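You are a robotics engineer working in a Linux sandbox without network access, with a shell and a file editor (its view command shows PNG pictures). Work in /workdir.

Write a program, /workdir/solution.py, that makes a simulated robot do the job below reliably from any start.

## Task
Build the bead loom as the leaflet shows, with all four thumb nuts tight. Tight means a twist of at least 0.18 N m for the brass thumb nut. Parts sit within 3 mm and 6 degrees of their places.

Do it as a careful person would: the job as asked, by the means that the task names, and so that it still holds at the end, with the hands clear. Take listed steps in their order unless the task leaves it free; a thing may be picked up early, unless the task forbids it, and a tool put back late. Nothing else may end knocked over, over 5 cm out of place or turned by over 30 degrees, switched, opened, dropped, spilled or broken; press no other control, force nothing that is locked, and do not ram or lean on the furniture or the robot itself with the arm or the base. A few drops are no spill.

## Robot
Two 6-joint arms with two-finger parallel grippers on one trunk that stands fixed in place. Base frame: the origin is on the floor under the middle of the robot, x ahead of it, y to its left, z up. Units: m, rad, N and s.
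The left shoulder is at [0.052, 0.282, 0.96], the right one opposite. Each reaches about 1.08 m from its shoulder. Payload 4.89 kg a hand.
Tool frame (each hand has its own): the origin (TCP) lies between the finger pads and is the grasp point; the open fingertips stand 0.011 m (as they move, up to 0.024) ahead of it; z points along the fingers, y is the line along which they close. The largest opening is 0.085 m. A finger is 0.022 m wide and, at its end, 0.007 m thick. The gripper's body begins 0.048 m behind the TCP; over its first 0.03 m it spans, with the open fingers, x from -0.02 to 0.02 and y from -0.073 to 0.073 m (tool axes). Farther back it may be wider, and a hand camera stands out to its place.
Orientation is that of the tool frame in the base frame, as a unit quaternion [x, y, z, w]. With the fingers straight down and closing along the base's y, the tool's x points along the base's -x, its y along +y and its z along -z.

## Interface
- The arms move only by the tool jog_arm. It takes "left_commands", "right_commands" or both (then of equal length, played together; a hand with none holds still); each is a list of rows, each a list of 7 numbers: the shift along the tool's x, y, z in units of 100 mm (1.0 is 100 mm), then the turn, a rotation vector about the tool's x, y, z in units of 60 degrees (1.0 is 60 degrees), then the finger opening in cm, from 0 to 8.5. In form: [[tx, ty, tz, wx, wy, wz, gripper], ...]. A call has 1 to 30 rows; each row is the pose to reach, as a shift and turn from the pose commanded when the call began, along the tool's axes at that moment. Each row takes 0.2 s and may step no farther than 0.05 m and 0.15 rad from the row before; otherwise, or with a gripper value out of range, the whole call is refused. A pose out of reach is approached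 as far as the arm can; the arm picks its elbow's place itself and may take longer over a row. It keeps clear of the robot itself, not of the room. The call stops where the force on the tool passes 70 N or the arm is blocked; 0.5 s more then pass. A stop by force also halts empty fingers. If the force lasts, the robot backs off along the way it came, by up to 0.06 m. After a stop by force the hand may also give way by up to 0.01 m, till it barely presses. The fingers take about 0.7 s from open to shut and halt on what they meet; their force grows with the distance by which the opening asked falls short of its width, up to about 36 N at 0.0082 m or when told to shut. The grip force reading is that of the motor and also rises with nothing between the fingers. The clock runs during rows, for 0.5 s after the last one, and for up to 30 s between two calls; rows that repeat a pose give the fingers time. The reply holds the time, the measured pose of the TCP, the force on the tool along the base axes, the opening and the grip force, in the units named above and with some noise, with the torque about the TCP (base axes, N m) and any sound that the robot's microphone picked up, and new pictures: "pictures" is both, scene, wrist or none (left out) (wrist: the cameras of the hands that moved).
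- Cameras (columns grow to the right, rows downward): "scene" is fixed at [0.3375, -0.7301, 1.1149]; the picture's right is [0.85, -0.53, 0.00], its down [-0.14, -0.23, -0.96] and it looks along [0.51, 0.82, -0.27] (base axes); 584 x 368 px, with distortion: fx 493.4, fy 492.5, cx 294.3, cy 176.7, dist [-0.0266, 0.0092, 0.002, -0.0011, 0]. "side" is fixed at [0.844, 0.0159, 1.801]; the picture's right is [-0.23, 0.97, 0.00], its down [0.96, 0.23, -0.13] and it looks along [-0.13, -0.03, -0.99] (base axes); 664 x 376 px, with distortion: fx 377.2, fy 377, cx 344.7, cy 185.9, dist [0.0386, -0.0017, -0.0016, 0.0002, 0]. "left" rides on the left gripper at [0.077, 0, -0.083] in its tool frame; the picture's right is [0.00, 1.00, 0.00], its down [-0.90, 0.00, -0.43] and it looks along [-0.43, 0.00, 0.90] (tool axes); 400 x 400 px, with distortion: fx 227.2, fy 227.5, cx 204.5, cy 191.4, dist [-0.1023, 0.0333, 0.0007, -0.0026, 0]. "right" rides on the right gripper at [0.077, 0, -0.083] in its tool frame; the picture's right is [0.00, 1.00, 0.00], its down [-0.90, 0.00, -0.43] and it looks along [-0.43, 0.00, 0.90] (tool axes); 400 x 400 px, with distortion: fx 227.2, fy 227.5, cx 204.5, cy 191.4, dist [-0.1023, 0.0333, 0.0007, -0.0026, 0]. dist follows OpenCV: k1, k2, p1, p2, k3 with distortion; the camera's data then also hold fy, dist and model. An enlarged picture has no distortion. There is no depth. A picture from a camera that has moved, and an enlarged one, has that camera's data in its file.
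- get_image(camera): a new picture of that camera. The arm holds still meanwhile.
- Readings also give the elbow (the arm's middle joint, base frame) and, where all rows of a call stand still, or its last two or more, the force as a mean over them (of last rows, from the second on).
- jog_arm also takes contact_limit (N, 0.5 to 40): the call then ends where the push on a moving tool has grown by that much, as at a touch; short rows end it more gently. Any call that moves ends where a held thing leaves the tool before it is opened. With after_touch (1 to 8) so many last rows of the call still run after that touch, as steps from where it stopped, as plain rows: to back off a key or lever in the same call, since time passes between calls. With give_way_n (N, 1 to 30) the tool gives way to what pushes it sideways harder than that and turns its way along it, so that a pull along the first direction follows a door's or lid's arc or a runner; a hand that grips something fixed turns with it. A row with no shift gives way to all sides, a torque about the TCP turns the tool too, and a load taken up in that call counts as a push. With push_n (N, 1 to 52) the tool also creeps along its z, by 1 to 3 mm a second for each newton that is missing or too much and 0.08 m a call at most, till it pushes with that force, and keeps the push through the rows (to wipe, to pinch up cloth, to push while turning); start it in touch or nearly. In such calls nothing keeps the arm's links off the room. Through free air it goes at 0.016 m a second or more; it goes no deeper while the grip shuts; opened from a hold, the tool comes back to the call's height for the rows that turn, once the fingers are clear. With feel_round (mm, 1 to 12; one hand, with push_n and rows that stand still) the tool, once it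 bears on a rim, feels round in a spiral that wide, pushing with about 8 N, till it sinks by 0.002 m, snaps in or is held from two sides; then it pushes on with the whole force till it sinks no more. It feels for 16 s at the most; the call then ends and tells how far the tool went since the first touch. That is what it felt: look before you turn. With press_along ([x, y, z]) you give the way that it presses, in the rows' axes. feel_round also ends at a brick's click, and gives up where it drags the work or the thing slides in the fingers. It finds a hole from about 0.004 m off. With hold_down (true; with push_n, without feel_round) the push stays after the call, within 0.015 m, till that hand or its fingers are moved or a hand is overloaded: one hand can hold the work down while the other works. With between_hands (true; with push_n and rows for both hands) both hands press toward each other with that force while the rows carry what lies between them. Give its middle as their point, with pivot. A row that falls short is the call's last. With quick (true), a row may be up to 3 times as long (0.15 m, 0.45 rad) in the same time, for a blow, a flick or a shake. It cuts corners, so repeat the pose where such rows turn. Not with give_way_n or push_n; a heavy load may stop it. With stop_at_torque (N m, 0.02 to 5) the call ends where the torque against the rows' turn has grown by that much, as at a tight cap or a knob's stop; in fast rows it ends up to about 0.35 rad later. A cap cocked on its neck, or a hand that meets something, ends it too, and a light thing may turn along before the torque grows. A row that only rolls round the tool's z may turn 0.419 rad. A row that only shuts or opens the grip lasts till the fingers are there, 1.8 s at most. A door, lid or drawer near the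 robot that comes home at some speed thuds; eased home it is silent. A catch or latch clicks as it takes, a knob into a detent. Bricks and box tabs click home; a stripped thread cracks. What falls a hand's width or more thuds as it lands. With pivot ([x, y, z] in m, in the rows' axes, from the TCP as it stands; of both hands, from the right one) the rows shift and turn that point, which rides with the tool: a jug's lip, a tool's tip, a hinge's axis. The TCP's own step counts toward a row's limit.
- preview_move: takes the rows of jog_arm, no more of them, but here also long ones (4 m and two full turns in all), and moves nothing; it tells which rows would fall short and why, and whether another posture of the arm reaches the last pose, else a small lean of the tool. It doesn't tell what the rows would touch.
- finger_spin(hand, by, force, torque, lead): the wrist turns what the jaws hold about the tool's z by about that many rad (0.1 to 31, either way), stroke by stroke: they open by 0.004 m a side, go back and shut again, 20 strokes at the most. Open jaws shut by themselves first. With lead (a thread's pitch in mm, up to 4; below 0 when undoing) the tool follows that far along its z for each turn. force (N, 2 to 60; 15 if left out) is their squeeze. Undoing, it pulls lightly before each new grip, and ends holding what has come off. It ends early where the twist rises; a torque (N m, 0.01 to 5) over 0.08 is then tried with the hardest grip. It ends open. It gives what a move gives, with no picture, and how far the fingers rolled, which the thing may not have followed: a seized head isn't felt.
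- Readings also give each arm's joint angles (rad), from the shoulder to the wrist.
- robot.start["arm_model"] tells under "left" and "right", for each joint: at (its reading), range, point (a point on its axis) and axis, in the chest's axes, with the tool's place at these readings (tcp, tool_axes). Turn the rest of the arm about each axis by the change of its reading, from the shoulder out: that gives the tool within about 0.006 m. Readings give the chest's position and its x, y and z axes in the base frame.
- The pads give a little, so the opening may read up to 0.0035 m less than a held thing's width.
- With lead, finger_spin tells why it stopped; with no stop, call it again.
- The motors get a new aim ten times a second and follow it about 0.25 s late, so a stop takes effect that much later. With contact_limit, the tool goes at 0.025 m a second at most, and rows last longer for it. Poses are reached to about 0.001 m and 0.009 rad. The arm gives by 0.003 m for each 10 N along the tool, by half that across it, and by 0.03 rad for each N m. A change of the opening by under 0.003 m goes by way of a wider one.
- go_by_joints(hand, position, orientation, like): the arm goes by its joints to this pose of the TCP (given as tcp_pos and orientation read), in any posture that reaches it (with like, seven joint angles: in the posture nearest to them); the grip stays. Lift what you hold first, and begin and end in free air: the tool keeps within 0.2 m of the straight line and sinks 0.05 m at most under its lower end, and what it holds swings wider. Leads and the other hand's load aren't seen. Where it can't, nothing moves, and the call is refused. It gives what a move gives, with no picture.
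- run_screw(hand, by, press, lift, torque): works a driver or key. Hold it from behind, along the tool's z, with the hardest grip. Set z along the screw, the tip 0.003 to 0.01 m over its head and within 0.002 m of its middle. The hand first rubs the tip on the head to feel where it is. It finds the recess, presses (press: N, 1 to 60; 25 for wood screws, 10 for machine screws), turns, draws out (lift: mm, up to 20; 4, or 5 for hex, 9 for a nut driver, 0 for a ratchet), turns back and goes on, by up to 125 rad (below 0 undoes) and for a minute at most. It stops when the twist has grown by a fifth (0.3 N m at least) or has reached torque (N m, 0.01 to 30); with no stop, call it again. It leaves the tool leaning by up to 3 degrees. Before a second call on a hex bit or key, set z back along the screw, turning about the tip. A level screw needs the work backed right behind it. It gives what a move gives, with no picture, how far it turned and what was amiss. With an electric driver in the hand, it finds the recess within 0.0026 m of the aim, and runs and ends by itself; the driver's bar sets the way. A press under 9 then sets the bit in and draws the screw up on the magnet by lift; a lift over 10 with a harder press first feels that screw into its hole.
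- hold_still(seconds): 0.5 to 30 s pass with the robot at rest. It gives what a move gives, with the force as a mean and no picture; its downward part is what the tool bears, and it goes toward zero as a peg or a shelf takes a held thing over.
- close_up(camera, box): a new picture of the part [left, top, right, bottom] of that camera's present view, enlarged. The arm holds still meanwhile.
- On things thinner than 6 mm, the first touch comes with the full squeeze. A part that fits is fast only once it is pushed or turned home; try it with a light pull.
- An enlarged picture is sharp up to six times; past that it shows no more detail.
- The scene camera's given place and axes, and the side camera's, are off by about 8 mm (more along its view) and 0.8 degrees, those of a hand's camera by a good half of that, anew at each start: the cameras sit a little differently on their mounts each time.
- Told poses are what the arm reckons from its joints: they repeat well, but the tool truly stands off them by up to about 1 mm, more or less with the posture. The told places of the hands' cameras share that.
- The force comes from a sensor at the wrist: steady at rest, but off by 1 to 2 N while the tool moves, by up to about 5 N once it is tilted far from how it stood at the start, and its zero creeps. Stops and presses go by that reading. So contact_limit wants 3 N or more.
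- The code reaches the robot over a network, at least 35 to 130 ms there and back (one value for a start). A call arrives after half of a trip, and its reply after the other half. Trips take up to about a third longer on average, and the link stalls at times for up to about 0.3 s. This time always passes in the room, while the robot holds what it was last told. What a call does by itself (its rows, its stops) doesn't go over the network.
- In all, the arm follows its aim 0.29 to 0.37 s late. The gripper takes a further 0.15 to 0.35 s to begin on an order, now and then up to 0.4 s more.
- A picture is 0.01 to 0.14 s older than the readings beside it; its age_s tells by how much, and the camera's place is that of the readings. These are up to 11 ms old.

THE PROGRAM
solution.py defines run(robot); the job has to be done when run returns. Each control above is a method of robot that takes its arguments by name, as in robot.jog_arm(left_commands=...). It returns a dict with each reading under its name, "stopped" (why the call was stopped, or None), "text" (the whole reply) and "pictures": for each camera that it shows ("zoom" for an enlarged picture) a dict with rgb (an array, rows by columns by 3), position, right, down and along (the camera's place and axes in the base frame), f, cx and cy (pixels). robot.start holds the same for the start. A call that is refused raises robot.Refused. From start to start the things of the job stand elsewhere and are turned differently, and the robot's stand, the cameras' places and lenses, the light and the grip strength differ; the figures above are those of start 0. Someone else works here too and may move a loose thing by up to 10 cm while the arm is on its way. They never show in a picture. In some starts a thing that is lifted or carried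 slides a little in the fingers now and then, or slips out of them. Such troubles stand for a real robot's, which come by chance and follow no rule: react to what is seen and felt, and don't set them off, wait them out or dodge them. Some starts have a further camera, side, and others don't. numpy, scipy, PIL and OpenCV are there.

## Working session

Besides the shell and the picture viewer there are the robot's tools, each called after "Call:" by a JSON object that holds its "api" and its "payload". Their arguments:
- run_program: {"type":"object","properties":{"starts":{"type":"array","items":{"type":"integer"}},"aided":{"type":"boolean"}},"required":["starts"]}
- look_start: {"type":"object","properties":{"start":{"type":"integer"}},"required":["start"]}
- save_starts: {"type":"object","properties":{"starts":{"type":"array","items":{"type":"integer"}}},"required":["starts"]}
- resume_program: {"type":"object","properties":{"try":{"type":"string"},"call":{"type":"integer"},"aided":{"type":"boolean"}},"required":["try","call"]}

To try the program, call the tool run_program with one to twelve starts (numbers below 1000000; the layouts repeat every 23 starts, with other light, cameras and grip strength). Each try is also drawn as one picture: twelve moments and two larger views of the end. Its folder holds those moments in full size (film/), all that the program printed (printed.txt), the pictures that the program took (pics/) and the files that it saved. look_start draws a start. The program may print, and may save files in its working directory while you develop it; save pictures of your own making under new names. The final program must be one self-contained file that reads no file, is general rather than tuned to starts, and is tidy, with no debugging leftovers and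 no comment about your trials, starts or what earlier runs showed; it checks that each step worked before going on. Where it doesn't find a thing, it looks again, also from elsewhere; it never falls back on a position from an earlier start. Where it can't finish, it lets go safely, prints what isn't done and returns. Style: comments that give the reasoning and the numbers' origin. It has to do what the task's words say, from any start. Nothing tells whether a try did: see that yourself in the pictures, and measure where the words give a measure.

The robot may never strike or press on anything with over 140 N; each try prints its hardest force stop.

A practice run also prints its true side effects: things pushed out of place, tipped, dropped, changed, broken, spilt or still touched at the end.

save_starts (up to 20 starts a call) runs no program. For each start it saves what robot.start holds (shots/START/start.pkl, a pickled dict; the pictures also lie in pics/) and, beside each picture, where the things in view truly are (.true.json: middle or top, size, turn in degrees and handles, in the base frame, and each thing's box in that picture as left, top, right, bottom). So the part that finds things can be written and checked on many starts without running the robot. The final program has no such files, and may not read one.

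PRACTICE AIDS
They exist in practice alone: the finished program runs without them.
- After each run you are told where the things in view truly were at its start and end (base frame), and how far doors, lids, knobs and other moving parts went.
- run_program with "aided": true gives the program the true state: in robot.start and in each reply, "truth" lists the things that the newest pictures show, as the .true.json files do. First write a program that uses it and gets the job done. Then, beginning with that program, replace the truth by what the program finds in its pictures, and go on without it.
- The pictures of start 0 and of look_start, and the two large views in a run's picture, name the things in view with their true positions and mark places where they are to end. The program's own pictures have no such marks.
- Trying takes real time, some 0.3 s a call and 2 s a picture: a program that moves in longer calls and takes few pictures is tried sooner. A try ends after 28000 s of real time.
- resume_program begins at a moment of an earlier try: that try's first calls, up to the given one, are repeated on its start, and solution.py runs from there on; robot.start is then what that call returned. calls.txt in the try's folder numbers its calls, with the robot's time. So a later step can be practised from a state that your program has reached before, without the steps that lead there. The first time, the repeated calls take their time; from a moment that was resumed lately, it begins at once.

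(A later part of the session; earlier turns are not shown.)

```bash
cd /workdir; cat src/h_job.py
```

```text
# ---------------------------------------------------------------- the job
# For each half of the board: the point looked at, the camera's distance, its yaw and its slant.
VIEWPOINTS = [((-0.02, 0.36), 0.33, 0.0, 0.35), ((0.0, 0.24), 0.3, 0.8, 0.25), ((-0.02, 0.19), 0.33, 0.0, 0.35),
              ((-0.02, 0.02), 0.33, 0.0, 0.35), ((0.0, 0.1), 0.3, -1.0, 0.3)]
TABLE_HEIGHTS = np.arange(0.69, 0.82, 0.015)
ZOOM = {NUT: 0.04, ROLLER: 0.07, COIL: 0.07, DISH: 0.085}  # radius of the enlarged picture of a part
SEATED = 2.3 * MM  # half of the 5 mm by which a rail stands high when it hangs on the studs' shoulders
PITCH, NUT_WIDTH = 1 * MM, GRASPS[NUT][0] * MM
STROKE = 5.7  # rad: the last joint's travel from +2.85 to -2.85
TIGHT = 0.27  # N m: half as much again as is asked for
PATIENCE = 16  # steps without a further part fitted, before the job is given up; clearing the way takes up to 5


class Job:
    def __init__(self, robot):
        readings = dict(robot.start)
        self.robot, self.arms = robot, [Arm(robot, readings, name) for name in ("left", "right")]
        self.site, self.surveys, self.tight = None, 0, set()
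        self.held = {}  # for each arm that holds a part, its transfer

    # ------------------------------------------------------------ looking
    def find_bench(self):
        """Find the board roughly in the first pictures, then survey it and fit it with the cameras' mounts."""
        hands = [arm.hand for arm in self.arms]
        views = [View(picture, None, hands) for picture in self.robot.start["pictures"].values()]
        board = find_board(views, TABLE_HEIGHTS)
        for bearing, arm in itertools.product((0.0, 0.6, 1.2), self.arms):
            yaw = bearing * np.sign(arm.shoulder[1])
            tool = arm.viewpoint(at_height(spin(Z, yaw) @ shift(0.75), 0.75)[:3, 3], 0.55, yaw, 0.5)
            if board is None and tool is not None:
                self.make_way(arm)
                arm.move(tool)
                views.append(arm.look())
                board = find_board(views, TABLE_HEIGHTS)
        if board is None:
            raise Trouble("the board was not found")
        views = self.survey(board.frame)
        board = find_board(views, TABLE_HEIGHTS) or board
        frames = []
        for arm in self.arms:
            if own := [view for view in views if view.camera is arm.camera]:
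                fit(board, own, FREE * [3, 3, 3, 0, 0, 0.5], (20, 16, 10, 5, 3), pads=arm.pads)
                arm.camera.learn_felt(own)
                frames.append(board.frame)
        if board.support < 0.4:
            raise Trouble("the board's edges were not found")
        self.site = Site(Bench(pose(np.mean(frames, axis=0)[:3, 3], board.frame[:3, :3])), self.arms)
        return views

    def survey(self, board):
        """Pictures of the whole board. Each survey looks from other angles, in case of glare or a hidden part."""
        twist = (0, 0.35, -0.35)[self.surveys % 3]
        self.surveys += 1
        views = []
        for side in (1, -1):
            arm = max(self.arms, key=lambda arm: arm.posture(board @ shift(0, 0.3 * side, 0.15) @ DOWN)[0])
            self.make_way(arm)
            for (x, y), distance, yaw, slant in VIEWPOINTS:
                tool = arm.viewpoint(apply(board, (x, y * side, 0)), distance,
                                     heading(board[:, 0]) + side * (yaw + twist), slant + abs(twist) / 3)
                if tool is not None:
                    arm.move(self.raised(arm), tool)
                    views.append(arm.look())
        return views

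    def take_stock(self):
        """Find the base and every part that is not yet in the loom, looking again while some are missing."""
        views = self.survey(self.site.bench.frame) if self.site else self.find_bench()
        site = self.site
        for attempt in range(3):
            if attempt:
                views += self.survey(site.bench.frame)
            if self.find_base(views) and self.find_parts(views):
                return
        if site.base is None:
            raise Trouble("the base was not found")

    def find_parts(self, views):
        """Find the loose parts, first as they usually lie and then in any pose. True if none is missing."""
        site = self.site
        for index in self.open_places(self.next_shape):  # a part that slips out over its place can drop into it
            if self.sits_in(index, views) > 0.45:
                site.fill(index)
        counts = {shape: len(self.open_places(shape)) for shape in (SIDE, DISH, RAIL, ROLLER, COIL, NUT)}
        counts, site.loose = {shape: count for shape, count in counts.items() if count}, []
        for shape, count in counts.items():
            site.loose += site.bench.search(shape, count, views, [site.loom, *site.loose])
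        for shape, count in counts.items():
            found = [part for part in site.loose if part.shape is shape]
            weakest = min(found + [Thing(shape, None)] * (count - len(found)), key=lambda part: part.support)
            if weakest.support < (0.6 if shape is self.next_shape else 0.35):  # the one in hand is the one that falls
                others = [part for part in site.loose if part is not weakest]
                part = site.bench.rummage(shape, views, [*site.pieces, *others])
                if part and part.support > weakest.support + 0.1:
                    site.loose = [*others, part]
        return len(site.loose) == sum(counts.values())

    def find_base(self, views):
        """Try the loom, as far as it is built, where it last stood and wherever the pictures suggest."""
        site, trials = self.site, []
        starts = [guess.frame for _, guess in site.bench.guesses(BASE, 3, views, [])]
        if site.base is not None:  # it looks the same when turned half round, but its places are numbered
            last = site.base.frame
            starts = [last, *(frame @ spin(Z, np.pi * (frame[:3, 0] @ last[:3, 0] < 0)) for frame in starts)]
        for frame, reach in itertools.product(starts, (6, 18)):
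            trials.append(Thing(make_loom(site.filled), frame))
            fit(trials[-1], views, 2 * LEVEL, (reach, 4))
            fit(trials[-1], views, LEVEL / 2, (5, 1.5, 1, 0.6))
        best = max(trials, key=lambda trial: trial.support)
        if best.support > 0.45:
            site.base = Thing(BASE, best.frame, best.support)
        return best.support > 0.45

    def refit_loom(self, views, others=()):
        """Follow the loom, which is light and shifts by a mm or two as it is worked on. Returns the support."""
        loom = self.site.loom
        fit(loom, views, LEVEL / 2, (5, 1.5, 1, 0.6), [*others, *self.site.loose])
        if loom.support > 0.4:
            self.site.base.frame = loom.frame
        return loom.support

    @property
    def next_shape(self):
        return next((place.shape for index, place in enumerate(PLACES) if index not in self.site.filled), NUT)

    def open_places(self, shape):
        return [index for index, place in enumerate(PLACES) if place.shape is shape and index not in self.site.filled]

    def sits_in(self, index, views):
        """How well, from 0 to 1, the pictures show a part in this place; a nut may stand anywhere on its stud."""
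        site, shape = self.site, PLACES[index].shape
        part, others = Thing(shape, site.slot(index)), [site.loom]
        freedom = np.array([2, 2, 4 if shape is NUT else 1.5, 0, 0, 20]) * MM
        fit(part, views, freedom, (3, 1.5, 1, 0.6), others)
        return part.support * np.sqrt(stands_out(part, views, others))

    # ------------------------------------------------------------ moving
    def raised(self, arm, tool=None):
        """A tool pose, or the present one, raised to travel height with whatever the arm holds."""
        tool, held = arm.aim if tool is None else tool, self.held.get(arm)
        if self.site is None:
            return tool
        return self.site.raised(tool, *((held.part.shape, held.grip) if held else ()))

    def travel(self, arm, goal, opening=None):
        self.make_way(arm)
        arm.move(self.raised(arm), self.raised(arm, goal), goal, opening=opening)

    def send_home(self, arm):
        if gap(arm.aim, arm.home)[0] > 0.01:
            arm.move(self.raised(arm), arm.home)

    def make_way(self, arm):
        self.send_home(self.arms[arm is self.arms[0]])

    def check_hold(self, arm):
        held = self.held[arm]
        if abs(arm.width - held.grip.width) > 2.5 * MM:
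            raise Trouble(f"the {held.part.shape.name} is not between the fingers")

    def take(self, transfer, pick):
        """Feel the last way to a part and grip it."""
        arm, part, grip = transfer[:3]
        self.site.tried.append(grip)
        if arm.feel(pick, 4 * MM) > 2.5 * MM:
            raise Trouble(f"the fingers touched something on their way to the {part.shape.name}")
        if abs(arm.grip(0) - grip.width) > 2.5 * MM:
            arm.grip(grip.opening)
            raise Trouble(f"the fingers did not close squarely on the {part.shape.name}")
        x, _, z = (inverse(pick) @ arm.tool)[:3, 3]  # the pads centre the part only along the closing axis
        self.held[arm] = transfer._replace(grip=grip._replace(frame=grip.frame @ shift(x, 0, z)))

    def sight(self, arm, part):
        """Look at a part from where the hand stands above it. Returns the pose that it is seen at."""
        site, shape = self.site, part.shape
        view = arm.look(part.position, ZOOM[shape]) if shape in ZOOM else arm.look()
        others = [thing for thing in site.things(part) if thing not in site.bench.fixed]
        seen = site.bench.refine(part, [view], others)
        if seen.support < 0.55 and shape is not BASE:
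            fallen = site.bench.refine(part, [view], others, fallen=True)
            seen = fallen if fallen.support > seen.support + 0.2 else seen
        if shape is NUT and seen.support > 0.35 and wrong_way_round(seen, view):
            seen = site.bench.refine(Thing(NUT, seen.frame @ shift(z=4 * MM) @ spin(X, np.pi)), [view], others)
        if seen.support < 0.35:
            raise Trouble(f"the {shape.name} is not where it was expected")
        return seen.frame

    def approach(self, transfer):
        """Look at a part from just above and come as near as is safe at speed.

        Returns the motion that corrects the plan, or None if the part lies too differently for that.
        """
        arm, part, grip, pick, _ = transfer
        depth = (part.summit - apply(pick, fingertip(grip.opening) * Z)[2]) / -pick[2, 2]
        near = max(depth + 5 * MM, self.site.standoff(pick, grip.opening))
        self.travel(arm, pick @ shift(z=-max(depth + 20 * MM, near)), grip.opening)
        expected, part.frame = part.frame, self.sight(arm, part)
        change = motion(part.shape, expected, part.frame)
        distance, angle = gap(expected, change @ expected)
        if part.shape is NUT and angle < 0.4 and min(abs(np.sin(tilt(frame))) for frame in (expected, part.frame)) > 0.1:
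            change, angle = pose(part.position - expected[:3, 3]), 0  # its lean is hard to see, and matters little
        if distance > 6 * MM or angle > 0.1 or abs(tilt(expected) - tilt(part.frame)) > 0.4:
            return None
        arm.move(change @ pick @ shift(z=-near))
        return change

    def fetch(self, transfer):
        """Take a part and lift it clear. False if it lies otherwise than planned for."""
        if (change := self.approach(transfer)) is None:
            return False
        self.take(transfer, change @ transfer.pick)
        transfer.arm.move(shift(z=12 * MM) @ transfer.arm.aim, step=0.008)  # slowly, off its pegs or out of its cradle
        self.check_hold(transfer.arm)
        return True

    def nudge(self, transfer):
        """Slide a part out of a tight corner under the shut fingertips, which press on it with about 7 N."""
        arm, _, grip, pick, drop = transfer
        if (change := self.approach(transfer)) is not None:
            self.site.tried.append(grip)
            arm.feel(shift(z=-8 * MM) @ change @ pick, 1.5 * MM)
            pressed = shift(z=-2 * MM) @ arm.aim
            arm.move(pressed, drop @ inverse(pick) @ pressed, step=0.004)
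            self.let_go(arm)
            self.take_stock()

    def see_held(self, arm, view, others=()):
        """Where a held part is: as it was gripped, unless the picture shows that it slid or swung between the pads."""
        held, trials = self.held[arm], []
        for freedom, reaches in (((2, 0.7, 0.3, 0, 2, 8), (3, 1.5, 1, 0.6)), ((8, 0.7, 8, 0, 150, 8), (10, 4, 2, 1, 0.6))):
            part = Thing(held.part.shape, arm.tool @ inverse(held.grip.frame))
            fit(part, [view], np.kron(np.eye(2), arm.tool[:3, :3]) * freedom * MM, reaches, others)
            trials.append(part)
        part = trials[bool(trials[1].support > trials[0].support + 0.12)]
        if part.support < 0.4:
            raise Trouble(f"the {part.shape.name} has shifted in the fingers")
        return part

    def let_go(self, arm):
        """Open a little, draw the fingers back along themselves and rise to travel height."""
        self.held.pop(arm, None)
        if arm.opening < arm.width - 2 * MM:
            arm.grip(min(arm.width + RELEASE, OPEN))
        clear = arm.aim @ shift(z=-0.025)
        arm.move(clear, self.raised(arm, clear))

    def set_down(self, arm, drop):
        """Put what an arm holds on a level spot."""
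        _, part, grip, _, _ = self.held[arm]
        if part.shape is BASE:  # it hangs by one stud, so it is kept low all the way
            arm.move(at_height(drop, arm.aim[2, 3]), step=0.02)
        else:
            self.travel(arm, self.raised(arm, drop))
        if arm.feel(shift(z=6 * MM) @ drop, 5 * MM) < MM:
            arm.feel(shift(z=-4 * MM) @ drop, 2 * MM)
        self.let_go(arm)
        frame = drop @ inverse(grip.frame)
        part.frame = pose(frame[:3, 3], tidy_axes(part.shape, frame[:3, :3]))
        part.frame = self.sight(arm, part)

    def relocate(self, transfer):
        if self.fetch(transfer):
            self.set_down(transfer.arm, transfer.drop)
            self.site.tried.clear()

    def stand_up(self, giving, taking, index):
        """Pass a side that lies flat from one hand to the other, then fit it or set it down upright."""
        if not self.fetch(giving):
            return
        giver, taker, site = giving.arm, taking.arm, self.site
        self.travel(giver, giving.drop)
        taker.move(taking.pick @ shift(z=-0.12), taking.pick @ shift(z=-0.045), opening=taking.grip.opening)
        side = self.see_held(giver, taker.look(others=[giver.hand]))
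        pick = side.frame @ taking.grip.frame
        taker.move(pick @ shift(z=-0.03))
        self.take(taking, pick)
        del self.held[giver]
        giver.grip(giving.grip.opening)
        giver.move(giver.aim @ shift(z=-0.06))
        self.send_home(giver)
        self.check_hold(taker)
        drop = site.plan_drop(taking, [site.slot(index)])
        if drop is None:
            self.put_aside(taker)
        else:
            self.insert(taking._replace(drop=drop), index)

    def put_aside(self, arm):
        """Set down a held part on a free spot nearby, or else where it was taken from."""
        held = self.held[arm]
        arm.move(*([] if held.part.shape is BASE else [self.raised(arm)]), step=0.015)
        drop = self.site.plan_drop(held, self.site.free_spots(held.part, arm.aim[:3, 3], roll=roll_of(held.grip)))
        self.set_down(arm, held.pick if drop is None else drop)

    # ------------------------------------------------------------ fitting
    def align(self, arm, on_base):
        """The tool pose that brings the held part to this pose on the base.

        The part and the loom are measured in one picture, so that the camera's and the arm's errors cancel.
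        """
        site = self.site
        self.check_hold(arm)
        view = arm.look()
        close = arm.look(arm.tool[:3, 3] + 0.02 * arm.tool[:3, 2], ZOOM[NUT]) if self.held[arm].part.shape is NUT else view
        part = self.see_held(arm, close)
        if self.refit_loom([view], [part]) < 0.4:
            raise Trouble("the loom is not where it was expected")
        return motion(part.shape, part.frame, site.base.frame @ on_base) @ arm.tool

    def wiggle(self, arm, radius):
        """Circle with a light push, rocking a little, so that holes find their studs and pins their notches."""
        swings = [(min(1, k / 6, (18 - k) / 2), 0.9 * k) for k in range(1, 19)]
        poses = [shift(size * radius * np.cos(phase), size * radius * np.sin(phase)) @ arm.aim
                 @ spin(arm.aim[2, :3], 8 * size * radius * np.sin(phase / 2.5)) for size, phase in swings]
        arm.play(poses, push_n=4, press_along=[float(-value) for value in arm.aim[2, :3]])

    def seat(self, arm, drop, entry):
        """Lower the held part into its place, slowly wherever it may meet something. True once it is seated."""
        def height():
            return arm.tool[2, 3] - drop[2, 3]

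        stages = [(-4 * MM, 1.5 * MM)]
        if entry > 25 * MM:  # the studs' tips and their shoulders 11 mm below come first, then a free stretch
            stages = [(entry - 19 * MM, 2 * MM), (5 * MM, 5 * MM), *stages]
        arm.move(shift(z=entry + 4 * MM) @ drop)
        for radius in (0, 1.5 * MM, 2.8 * MM):
            if radius:
                self.wiggle(arm, radius)
            for level, step in stages:
                if height() > max(level + MM, SEATED) and arm.feel(shift(z=level) @ drop, step) > 0.8 * MM:
                    break
            self.check_hold(arm)
            if height() < SEATED:
                return True
        return False

    def insert(self, transfer, index):
        """Bring the held part over its place, line it up, seat it, let go and see that it is there."""
        arm, part, grip, _, drop = transfer
        site, place = self.site, PLACES[index]
        on_base = inverse(site.base.frame) @ drop @ inverse(grip.frame)
        for _ in range(3):
            self.travel(arm, self.raised(arm, drop))
            drop = self.align(arm, on_base)
            if self.seat(arm, drop, place.entry):
                break
            arm.move(self.raised(arm), step=0.015)
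        else:
            raise Trouble(f"the {part.shape.name} does not go into its place")
        self.let_go(arm)
        site.loose.remove(part)
        views = [arm.look()]
        self.refit_loom(views, [Thing(part.shape, site.slot(index))])
        if self.sits_in(index, views) < 0.25:
            raise Trouble(f"the {part.shape.name} is not seen in its place")
        site.fill(index)

    # ------------------------------------------------------------ nuts
    def start_nut(self, transfer, index):
        """Set the held nut on its stud's tip and screw it on."""
        arm, part, _, _, drop = transfer
        site, entry = self.site, PLACES[index].entry
        # Seen from 28 mm over the stud, the nut does not hide the stud's tip from the camera.
        self.travel(arm, shift(z=entry + 28 * MM) @ arm.rolled(drop, STROKE / 2))
        drop = self.align(arm, PLACES[index].frame)
        if angle_between(drop[:3, 2], -Z) > 0.06:
            raise Trouble("the nut has tilted in the fingers")
        arm.move(shift(z=entry + 4 * MM) @ drop)
        arm.feel(shift(z=entry - 5 * MM) @ drop, 1 * MM)
        self.check_hold(arm)
        height = arm.tool[2, 3] - drop[2, 3]
        if height > entry + 2.5 * MM:
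            raise Trouble("the nut does not sit on its stud")
        del self.held[arm]
        site.loose.remove(part)
        site.fill(index)
        self.screw(arm, index, height)

    def resume_nut(self, index):
        """Take hold of a nut that is on its stud but not yet tight, and screw it on."""
        arm = max(self.arms, key=lambda arm: arm.posture(self.nut_tool(arm, index, 0))[0])
        self.travel(arm, self.nut_tool(arm, index, 0.035))
        height = self.nut_height(arm, index)
        arm.grip(grips(NUT)[0].opening)
        if arm.feel(self.nut_tool(arm, index, height), 3 * MM) > 2.5 * MM:
            raise Trouble("the fingers touched something on their way to the nut")
        self.screw(arm, index, height)

    def nut_tool(self, arm, index, height):
        """The tool pose on a nut this high above its seat, with the whole stroke of the last joint before it."""
        return arm.rolled(pose(self.site.slot(index)[:3, 3] + height * Z) @ grips(NUT)[0].frame, STROKE / 2)

    def nut_height(self, arm, index):
        """How high above its seat a nut stands, as the shut fingertips feel it. The bare stud is 7 mm lower."""
        site = self.site
        self.refit_loom([arm.look()])
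        touch = at_height(self.nut_tool(arm, index, 0), site.slot(index)[2, 3] + NUT.high[2] + fingertip(0))
        arm.grip(0)
        arm.move(shift(z=11 * MM) @ touch)
        arm.feel(shift(z=-5 * MM) @ touch, 1.5 * MM)
        height = arm.tool[2, 3] - touch[2, 3]
        arm.move(shift(z=8 * MM) @ arm.aim)
        if height < -3.5 * MM:
            site.unfill(index)
            raise Trouble("there is no nut on the stud")
        return height

    def stroke(self, arm, index, angle, step, sink, opening, twist):
        """Grip the nut and turn it clockwise about its stud, sinking with it. True if the twist was reached."""
        axis = pose(self.site.slot(index)[:3, 3])
        poses = [shift(z=-sink * t) @ axis @ spin(Z, -angle * t) @ inverse(axis) @ arm.aim
                 for t in np.linspace(0, 1, int(angle / step) + 2)]
        stopped = arm.play(poses, opening, stop_at_torque=twist)
        if abs(arm.width - NUT_WIDTH) > 2.5 * MM:
            self.site.unfill(index)
            raise Trouble("the nut came off its stud")
        if stopped and "torque" not in stopped:
            raise Trouble(f"the {arm.name} arm was stopped ({stopped})")
        return bool(stopped)

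    def screw(self, arm, index, height):
        """Run a nut down stroke by stroke, from this height above its seat, and tighten it."""
        lead, down = PITCH * STROKE / (2 * np.pi), height < 1.5 * MM
        for count in range(15):  # 7 mm of thread take 8 strokes
            if down:  # slowly and with the full grip, as the twist now grows by 0.5 N m a radian
                if self.stroke(arm, index, 1.1, 0.039, 0, 0, TIGHT):
                    break
                down = False
            else:
                # The first stroke also presses the nut onto the thread, and is no pure roll, so its rows are short.
                # With half the full grip, the pads slip before the delay of the stop can overtighten the nut.
                step, sink = (ROLL_STEP, lead) if count else (TURN_STEP, lead + MM)
                sink = np.clip(height, 0, sink)
                down = self.stroke(arm, index, STROKE, step, sink, NUT_WIDTH - 4.5 * MM, 0.12)
                height -= sink
            start, back = self.nut_tool(arm, index, height), STROKE / 2 - arm.posture(arm.aim)[1]
            rolls = [start @ spin(Z, angle) for angle in np.linspace(back, 0, int(abs(back) / ROLL_STEP) + 2)]
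            arm.play([arm.aim, *rolls], NUT_WIDTH + 9 * MM)
        else:
            raise Trouble("the nut does not get tight")
        self.let_go(arm)
        if self.nut_height(arm, index) > 3 * MM:
            raise Trouble("the nut is not down on the rail")
        self.tight.add(index)

    # ------------------------------------------------------------ the steps
    def step(self):
        """Do the next thing that the leaflet calls for, or what has to be done to make it possible."""
        site = self.site
        for index in site.filled:
            if PLACES[index].shape is NUT and index not in self.tight:
                return self.resume_nut(index)
        if not site.filled and site.loose and (stand := site.best_stand()) is not None:
            return self.move_base(stand)
        return self.fit_part(self.next_shape)

    def fit_part(self, shape):
        """Fit a part of this shape, or else bring one, or what crowds it, into a better position."""
        site = self.site
        # The place that is hardest to reach goes first, while there is a choice of parts.
        index = min(self.open_places(shape),
                    key=lambda index: max(arm.posture(pose(site.slot(index)[:3, 3]) @ DOWN)[0] for arm in self.arms))
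        strays = [part for part in site.loose if part.room([Thing(LOOM_ROOM, site.base.frame)]) < 0]
        parts = [part for part in strays or site.loose if part.shape is shape]  # what lies on the loom goes first
        best = NO_PLAN
        for part in parts:
            best = min(best, site.plan_fitting(part, index, best[0]), key=lambda plan: plan[0])
        if transfer := best[1]:
            if self.fetch(transfer):
                (self.start_nut if shape is NUT else self.insert)(transfer, index)
            return None
        for part in parts:
            overturned = tilt(part.frame) > {SIDE: 2.4, NUT: 2}.get(shape, 1)
            if shape is SIDE and tilt(part.frame) > 1 and (transfers := site.plan_hand_over(part)):
                return self.stand_up(*transfers, index)
            if transfer := site.plan_turning(part) if overturned else site.plan_parking(part, index):
                return self.relocate(transfer)
        return self.clear_away(strays or parts, f"no {shape.name} was found that can be taken")

    def clear_away(self, parts, complaint, reserved=()):
        """Move one of these parts to a free spot by whatever grip there is room for, or else its neighbour,
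        or else slide one of them."""
        site = self.site
        margins = [Thing(make_margin(part.shape), part.frame) for part in parts]
        neighbours = [part for part in site.loose if part not in parts and part.room(margins) < 5 * MM]
        for part in parts + neighbours:
            transfer = site.plan_parking(part, reserved=reserved) if part in neighbours or reserved else None
            if transfer := transfer or site.plan_rescue(part, reserved):
                return self.relocate(transfer)
        for part in parts + neighbours:
            if transfer := site.plan_nudge(part):
                return self.nudge(transfer)
        raise Trouble(complaint)

    def move_base(self, stand):
        """Clear the way for the base, one part at a time, then bring it within reach."""
        site = self.site
        blockers = site.blockers(stand)
        if not blockers and (transfer := site.plan(site.base, stand)[1]):
            return self.relocate(transfer)
        return self.clear_away(blockers, "the base cannot be brought within reach", site.sweep(stand))

    def free_hands(self):
        """Get both hands clear of the work, the empty one first, setting down safely what they hold."""
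        self.held = {arm: held for arm, held in self.held.items() if arm.grip(0) > 3 * MM}
        for arm in sorted(self.arms, key=lambda arm: arm in self.held):
            if arm in self.held:
                self.put_aside(arm)
            elif gap(arm.aim, arm.home)[0] > 0.01:
                self.let_go(arm)
            self.send_home(arm)

    def attempt(self, *actions):
        """Run some actions in turn. False if one of them ran into trouble."""
        try:
            for action in actions:
                action()
        except Trouble as trouble:
            print(f"Trouble: {trouble}.")
            return False
        return True

    def left_to_do(self):
        filled = self.site.filled if self.site else ()
        return [f"{place.shape.name} not {'tight' if index in filled else 'fitted'}" for index, place in enumerate(PLACES)
                if index not in (self.tight if place.shape is NUT else filled)]


def run(robot):
    job, steps, in_order = Job(robot), Counter(), False
    while (undone := job.left_to_do()) and steps[len(undone)] < PATIENCE:
        steps[len(undone)] += 1
        in_order = job.attempt(job.step) if in_order else job.attempt(job.free_hands, job.take_stock, job.step)
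    for _ in range(3):
        if job.attempt(job.free_hands):
            break
    print("Not done: " + ", ".join(undone) + "." if undone else "The loom is built and all four nuts are tight.")
```

```bash
cd /workdir; cat src/g_plan.py
```

```text
# ---------------------------------------------------------------- planning
# How a part is gripped from above, in mm: its width between the pads, then the choices, the preferred one
# first: the openings, the offsets along its length, and how far the fingertips reach below its middle.
GRASPS = {
    DISH: (56, (75, 67), (0, 15, -15, 28, -28), (6, 3)),
    SIDE: (16, (40, 27), (0, 12, -12, 25, -25), (0, -10)),
    RAIL: (16, (36, 27), (0, 12, -12, 25, -25), (2.5,)),
    ROLLER: (21.6, (40, 32), (0, 8, -8), (7,)),
    COIL: (12.8, (32, 24), (0, 8, -8), (5, 3.5)),
    NUT: (25.6, (42, 35), (0,), (2, -1)),
}
LYING_SIDE = (50, (66, 58), (45, -45, 60, -60), (4, -3.5))  # off its middle, which the other hand needs
HAND_LEANS = (0, 0.15, -0.15, 0.3, -0.3, 0.45, -0.45, 0.65, -0.65)
STEEPEST = 0.95  # rad of lean; the arm's wrist then comes down to 6 cm above the TCP
RELEASE = 10 * MM  # how much the fingers open to let go
TRAVEL = 97 * MM  # above the felt: 8 mm over a nut on the finished loom
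NO_PLAN = (np.inf, None)

# A cost, the tool's pose on the part, the part's width there, and the opening to approach with.
Grip = namedtuple("Grip", "cost frame width opening")
# An arm's tool poses for taking a part and for setting it down.
Transfer = namedtuple("Transfer", "arm part grip pick drop")


def by_cost(options):
    return sorted(options, key=lambda option: option[0])


def make_grips(spots, width, openings, lean):
    """Grips with the fingertips at (cost, frame) spots. A lean about the closing axis gains reach or room."""
    return [Grip(cost + 0.3 * rank + 1.5 * abs(lean), spot @ spin(Y, lean) @ DOWN @ shift(z=-fingertip(width * MM)),
                 width * MM, opening * MM) for cost, spot in spots for rank, opening in enumerate(openings)]


def face_grips(shape, face, width, openings, offsets, depths, leans):
    """Grips from the side of a part that the z axis of `face` points to."""
    found, underside = [], -apply(inverse(face), shape.corners)[:, 2].min() / MM
    for lean in leans:
        # A corner of the 22 mm wide fingers dips as they lean; it stays 1.5 mm above the part's underside.
        levels = dict.fromkeys(min(depth, underside - 1.5 - 11 * abs(np.sin(lean))) for depth in depths)
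        spots = [(0.01 * abs(offset) + 0.4 * rank, face @ shift(offset * MM, 0, -depth * MM))
                 for offset in offsets for rank, depth in enumerate(levels)]
        found += make_grips(spots, width, openings, lean)
    return found


@lru_cache(maxsize=None)
def grips(shape):
    """The ways to hold an upright part, the best first."""
    if shape is BASE:  # by a stud, with the pads facing the middle, so that they bear its weight squarely
        spots = [(0, shift(x * MM, y * MM, 38 * MM) @ spin(Z, heading((x, y)) + np.pi / 2 + flip))
                 for (x, y), flip in itertools.product(STUDS, (0, np.pi))]
        return by_cost(grip for lean in HAND_LEANS for grip in make_grips(spots, 6, (30,), lean))
    return by_cost(face_grips(shape, np.eye(4), *GRASPS[shape], HAND_LEANS))


@lru_cache(maxsize=None)
def awkward_grips(shape):
    """Ways to take a part out of a tight corner, whichever way up: narrow, shallow and anywhere along it."""
    found, round_bar = [], shape in (ROLLER, COIL)
    reach = 24 if round_bar else max(0, shape.high[0] / MM - 13)
    for roll in (0,) if round_bar else np.arange(4) * np.pi / 2:
        _, width, height = np.ptp(apply(spin(X, roll), shape.corners), axis=0) / MM
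        found += face_grips(shape, spin(X, roll), width, (width + 11, width + 6), np.unique(np.linspace(-1, 1, 9) * reach),
                            (2 if round_bar else 8 - height / 2,), (0, 0.3, -0.3, 0.6, -0.6))
    return found


@lru_cache(maxsize=None)
def likenesses(shape):
    """The turns that leave a part looking the same."""
    count = {NUT: 24, BASE: 1}.get(shape, 2)
    rolls = np.linspace(-0.75, 0.75, 7) if shape in (ROLLER, COIL) else (0,)
    return [spin(Z, 2 * np.pi * k / count) @ spin(X, roll) for k in range(count) for roll in rolls]


def motion(shape, old, new):
    """The motion that takes a part from one pose to another, without a turn about an axis that it is round about."""
    axis = {NUT: 2, ROLLER: 0, COIL: 0}.get(shape)
    if axis is None:
        return new @ inverse(old)
    before, after = old[:3, axis], new[:3, axis]
    return pose(new[:3, 3], turn_between(before, after * np.sign(before @ after))) @ pose(-old[:3, 3])


def tilt(frame):
    return angle_between(frame[:3, 2], Z)


def roll_of(grip):
    """The roll about its length that puts a part with the face up that a grip holds it from."""
    return np.arctan2(*-grip.frame[1:3, 2])


class Site:
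    """What is known of the work place, and the plans that follow from it."""

    def __init__(self, bench, arms):
        self.bench, self.arms = bench, arms
        self.base, self.filled, self.loose = None, (), []
        self.tried = []  # the grips used since a part was last fitted or moved as planned

    @property
    def loom(self):
        return Thing(make_loom(self.filled), self.base.frame)

    @property
    def pieces(self):
        return [self.base, *(Thing(PLACES[index].shape, self.slot(index)) for index in self.filled)]

    def slot(self, index):
        return self.base.frame @ PLACES[index].frame

    def fill(self, index):
        self.filled, self.tried = (*self.filled, index), []

    def unfill(self, index):
        self.filled = tuple(other for other in self.filled if other != index)

    def things(self, without=None):
        """All that is in the way, but for one part."""
        loom = [] if without is self.base else [self.loom]
        return [*self.bench.fixed, *loom, *(part for part in self.loose if part is not without)]

    def raised(self, tool, shape=None, grip=None):
        """The tool pose raised, where needed, until the hand and a held part are at travel height."""
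        lowest = min(tool[2, 3] + np.min(make_hand(width).solids * tool[2, :3], axis=1).sum(axis=1).min() for width in (0, 50))
        if shape is not None:
            lowest = min(lowest, apply(tool @ inverse(grip.frame), shape.corners)[:, 2].min())
        height = max([self.bench.frame[2, 3] + TRAVEL, *(part.summit + 8 * MM for part in self.loose)])
        return shift(z=max(0, height - lowest)) @ tool

    def standoff(self, pick, opening):
        """How far back along the fingers the open hand is clear of everything by 4 mm, as is its way down to there."""
        hand, things = make_hand(round(opening / MM)), self.things()
        for back in np.arange(5, 150, 4) * MM:
            poses = (shift(z=rise * MM) @ pick @ shift(z=-back) for rise in (0, 10, 20, 40))
            if all(Thing(hand, tool).room(things, 5 * MM) > 4 * MM for tool in poses):
                break
        return back

    def ranked(self, choices):
        """Grips by cost, with those that resemble a failed one put back, so that attempts differ."""
        def doubt(grip):
            return sum(0.4 * (grip.opening == other.opening) + 0.4 * (gap(grip.frame, other.frame)[0] < 5 * MM)
                       for other in self.tried if other.width == grip.width)

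        return by_cost(grip._replace(cost=grip.cost + doubt(grip)) for grip in choices)

    def best_tool(self, arm, part, frame, grip, opening, bound=np.inf):
        """Cost and pose of the best way for an arm to have this grip on a part that stands at `frame`."""
        shape, options = part.shape, []
        for likeness in likenesses(shape):
            tool = frame @ likeness @ grip.frame
            lean = angle_between(tool[:3, 2], -Z)
            spare = arm.spare(tool, self.raised(tool, *(() if shape is BASE else (shape, grip))))
            if spare > 2 * MM and lean < STEEPEST:
                options.append((2 * lean ** 2 + max(0, 0.6 - spare / 0.02) + 0.1 * abs(arm.posture(tool)[1]), tool))
        best, others = (bound, None), self.things(without=part)
        for cost, tool in by_cost(options):
            if cost >= best[0]:
                break
            shut, opened = (Thing(make_hand(round(width / MM)), tool) for width in (grip.width, opening))
            # Shut fingers reach lower, and may come nearer: that touch is from above, where it is felt in time.
            if shut.room(others, 2 * MM) > 1.4 * MM:
                room = opened.room([*others, Thing(shape, tool @ inverse(grip.frame))], 4 * MM)
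                cost += 1 - room / (4 * MM)
                if room > 1.4 * MM and cost < best[0]:
                    best = (cost, tool)
        return best if best[1] is not None else NO_PLAN

    def plan(self, part, goal, bound=np.inf, upright=False):
        """Cost and details of the best transfer of a part to a goal, if there is one that costs less than `bound`."""
        best = (bound, None)
        for grip, arm in itertools.product(self.ranked(grips(part.shape)), self.arms):
            left = best[0] - grip.cost
            if left <= 0:
                break
            if upright and angle_between(grip.frame[:3, 2], -Z) > 0.01:
                continue
            cost, pick = self.best_tool(arm, part, part.frame, grip, grip.opening, left)
            if pick is not None:
                more, drop = self.best_tool(arm, part, goal, grip, grip.width + RELEASE, left - cost)
                if drop is not None:
                    best = (grip.cost + cost + more, Transfer(arm, part, grip, pick, drop))
        return best if best[1] is not None else NO_PLAN

    def plan_fitting(self, part, index, bound=np.inf):
        """A nut is screwed on by rolling the tool, so it must lie flat and be held along its axis."""
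        if tilt(part.frame) > (0.1 if part.shape is NUT else 0.6):
            return NO_PLAN
        return self.plan(part, self.slot(index), bound, upright=part.shape is NUT)

    def free_spots(self, part, near, reserved=(), roll=0.0):
        """Level places on the felt or on the table beside it with room for the fingers round a part, nearest first."""
        shape, bench, stance = part.shape, self.bench, spin(X, roll)
        others = [thing for thing in (*self.things(without=part), *reserved) if thing not in (bench.board, bench.table)]
        others += [Thing(make_margin(other.shape), other.frame) for other in self.loose if other is not part]
        crowd = cKDTree(np.concatenate([apply(thing.frame, thing.shape.skin)[:, :2] for thing in others]))
        # The fingers need 22 mm at the middle of its long sides, or all round a nut; 10 mm do elsewhere.
        probes = np.unique(np.round(apply(stance, shape.skin) * [1, 1, 0], 3), axis=0)
        needed = np.where(np.abs(probes[:, 0]) < 25 * MM, 22 * MM, 10 * MM)
        turns = [spin(Z, k * np.pi / 2) for k in range(4 if abs(np.sin(roll)) > 0.1 else 1 if shape is NUT else 2)]
        cells = itertools.product(np.arange(-0.14, 0.11, 0.01), np.arange(-0.5, 0.51, 0.02), turns)
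        frames = [bench.frame @ shift(x, y) @ yaw for x, y, yaw in cells]
        for frame in sorted(frames, key=lambda frame: np.linalg.norm(frame[:3, 3] - near)):
            outline = apply(frame @ stance, shape.corners + 8 * MM * np.sign(shape.corners))
            ground = bench.ground(np.vstack([outline, apply(frame @ stance, make_margin(shape).corners)]))
            if (ground[:len(outline)] == ground.max()).all() and bench.on_table(outline).all():
                if (crowd.query(apply(frame, probes)[:, :2], distance_upper_bound=0.03)[0] > needed).all():
                    yield at_height(frame @ stance, ground[0] - apply(stance, shape.corners)[:, 2].min())

    def takes(self, part, frame, choices):
        """Costs and transfers, as yet without a drop, for the grips by which a part at this pose can be taken."""
        for grip, arm in itertools.product(self.ranked(choices), self.arms):
            cost, pick = self.best_tool(arm, part, frame, grip, grip.opening)
            if pick is not None:
                yield grip.cost + cost, Transfer(arm, part, grip, pick, None)

    def plan_parking(self, part, index=None, reserved=()):
        """A transfer to a free spot; with `index`, to one from which the part can then go into that place."""
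        for spot in self.free_spots(part, part.position, reserved) if any(self.takes(part, part.frame, grips(part.shape))) else ():
            if index is not None:
                actual, part.frame = part.frame, spot
                onward = self.plan_fitting(part, index, bound=3)[1]
                part.frame = actual
                if onward is None:
                    continue
            if transfer := self.plan(part, spot, bound=4)[1]:
                return transfer
        return None

    def plan_rescue(self, part, reserved=()):
        """A transfer by any grip at all to a free spot nearer to the robot, from which a proper grip can follow."""
        near = part.position - 0.08 * self.bench.frame[:3, 0]
        for _, transfer in by_cost(self.takes(part, part.frame, awkward_grips(part.shape)))[:10]:
            if (drop := self.plan_drop(transfer, self.free_spots(part, near, reserved, roll_of(transfer.grip)))) is not None:
                return transfer._replace(drop=drop)
        return None

    def plan_turning(self, part):
        """A transfer that rolls a part which has fallen the wrong way up toward upright.

        A nut goes from its back on to its rim, the hand leaning first one way and then the other; the fingertips
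        reach past its axis to get hold of the low wheel. Anything else is let go just above the ground, tilted
        so far that it tips over.
        """
        nut = part.shape is NUT
        choices = face_grips(NUT, spin(X, np.pi), *GRASPS[NUT][:2], (-4.4,), (5,), (0.92,)) if nut else awkward_grips(part.shape)
        for _, transfer in by_cost(self.takes(part, part.frame, choices))[:10]:
            spots = self.free_spots(part, part.position, roll=np.pi / 2 if nut else abs(roll_of(transfer.grip)) - 0.8)
            if nut:
                spots = (spot for spot in spots if any(self.takes(part, spot, grips(NUT))))
            if (drop := self.plan_drop(transfer, (shift(z=(1 if nut else 10) * MM) @ spot for spot in spots))) is not None:
                return transfer._replace(drop=drop)
        return None

    def plan_nudge(self, part):
        """A transfer that slides a part, under the shut fingertips, to where there is room to grip it."""
        shape, others = part.shape, self.things(without=part)
        top = at_height(pose(part.position, tidy_axes(ROLLER, part.frame[:3, :3])), part.top(part.position[None])[0])
        touches = [grip._replace(frame=inverse(part.frame) @ top @ grip.frame) for lean in HAND_LEANS for grip in make_grips(
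            [(0, shift(z=(3 + 11 * abs(lean)) * MM) @ spin(Z, k * np.pi / 2)) for k in range(4)], 0, (0,), lean)]
        ways = [X, -X] + [Y, -Y] * (shape is not SIDE or tilt(part.frame) > 1)  # a standing side would tip over
        squeeze = min(part.room(others), 0) - 1.5 * MM
        for length, way in itertools.product((15, 30, 50, 80), ways):
            steps = [pose(unit(top[:3, :3] @ way * [1, 1, 0]) * step * MM) for step in range(5, length + 1, 5)]
            path = [Thing(shape, step @ part.frame) for step in steps]
            if (self.bench.on_table(path[-1].position) and all(moved.room(others) > squeeze for moved in path)
                    and any(self.takes(part, path[-1].frame, awkward_grips(shape)))):
                for _, transfer in by_cost(self.takes(part, part.frame, touches)):
                    drop = steps[-1] @ transfer.pick
                    if transfer.arm.spare(drop) > 2 * MM and Thing(make_hand(0), drop).room(others) > 2 * MM:
                        return transfer._replace(drop=drop)
        return None

    def plan_drop(self, held, goals):
        """The tool pose that sets down a held part at the first of the goals that its arm and grip allow."""
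        for goal in goals:
            drop = self.best_tool(held.arm, held.part, goal, held.grip, held.grip.width + RELEASE)[1]
            if drop is not None:
                return drop
        return None

    def plan_hand_over(self, part):
        """For a side that lies flat: the giver's transfer to a pose in the air, and the taker's from there.

        No single hand can stand it up: the one that spans its height has a finger under it when it is upright.
        So it is rolled by 45 degrees, and the two hands meet on it, each leaning toward its own shoulder.
        """
        best, upright = NO_PLAN, grips(SIDE)[0]
        meetings = [(apply(self.bench.frame, (-0.1, y, 0.14)), aside, flip) for y in np.arange(-0.3, 0.31, 0.1)
                    for aside in (0, 0.35, -0.35) for flip in likenesses(SIDE)]
        choices = [grip for flip in likenesses(SIDE)
                   for grip in face_grips(SIDE, spin(X, -np.pi / 2) @ flip, *LYING_SIDE, leans=(0,))]
        for (giver, taker), first in itertools.product((self.arms, self.arms[::-1]), self.ranked(choices)):
            cost, pick = self.best_tool(giver, part, part.frame, first, first.opening)
            for point, aside, flip in meetings if first.cost + cost < best[0] else ():
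                # The taker grips 20 mm to the other side of the middle, which leaves 25 mm between the hands.
                second = upright._replace(frame=shift(-20 * MM * np.sign(first.frame[0, 3])) @ flip @ upright.frame)
                toward = turn(aside * Z) @ unit(np.cross(Z, point)) * np.sign(taker.shoulder[1])
                top, face = unit(Z + toward), unit(Z - toward)
                meeting = pose(point, np.column_stack([np.cross(face, top), face, top]))
                give, take = meeting @ first.frame, meeting @ second.frame
                blind = take[:3, 0] @ (give - take)[:3, 3] > 0  # the giver's hand is before the taker's camera
                total = (first.cost + cost + abs(point[1]) + 0.5 * abs(aside) + 0.3 * blind
                         + 0.2 * (abs(giver.posture(give)[1]) + abs(taker.posture(take)[1])))
                if total < best[0] and min(giver.spare(give), taker.spare(take)) > 0.01:
                    best = (total, (Transfer(giver, part, first, pick, give), Transfer(taker, part, second, take, None)))
        return best[1]

    def sweep(self, goal):
        """The room that the base takes on its way to a goal."""
        start, yaw = self.base.frame, turn_vector(goal @ inverse(self.base.frame))[2]
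        return [Thing(BASE, pose((1 - t) * start[:3, 3] + t * goal[:3, 3], turn(t * yaw * Z) @ start[:3, :3]))
                for t in (1, 0.5, 0.1)]

    def blockers(self, goal):
        sweep = self.sweep(goal)
        return [part for part in self.loose if part.room(sweep) < 10 * MM]

    def best_stand(self):
        """Where the base should stand, so that for each part one arm reaches both it and the far studs from above.

        The studs take a side with the TCP 143 mm over the felt; the racks leave room from y = -22 to 34 mm.
        """
        def shortfall(arm, point):
            return max(0, 0.6 - arm.posture(pose(point) @ DOWN)[0] / 0.01)

        def strain(frame):
            rows = [apply(frame, (0, y * MM, 0.143)) for y in (-40, 40)]
            at_loom = np.array([max(shortfall(arm, row) for row in rows) for arm in self.arms])
            return 0.5 * (at_parts + at_loom).min(axis=1).sum()

        at_parts = np.array([[shortfall(arm, part.position + 0.12 * Z) for arm in self.arms] for part in self.loose])
        along = np.sign(self.base.frame[:3, 0] @ self.bench.frame[:3, 1]) * np.pi / 2
        best = (strain(self.base.frame), None)
        for x, y in itertools.product(np.arange(-0.105, 0.07, 0.01), np.arange(-0.022, 0.035, 0.014)):
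            goal = self.bench.frame @ shift(x, y) @ spin(Z, along)
            cost = 1 + strain(goal) + 3 * gap(self.base.frame, goal)[0] + 5 * abs(y)
            if cost < best[0]:
                best = min(best, (cost + 0.4 * len(self.blockers(goal)), goal), key=lambda option: option[0])
        return best[1]
```

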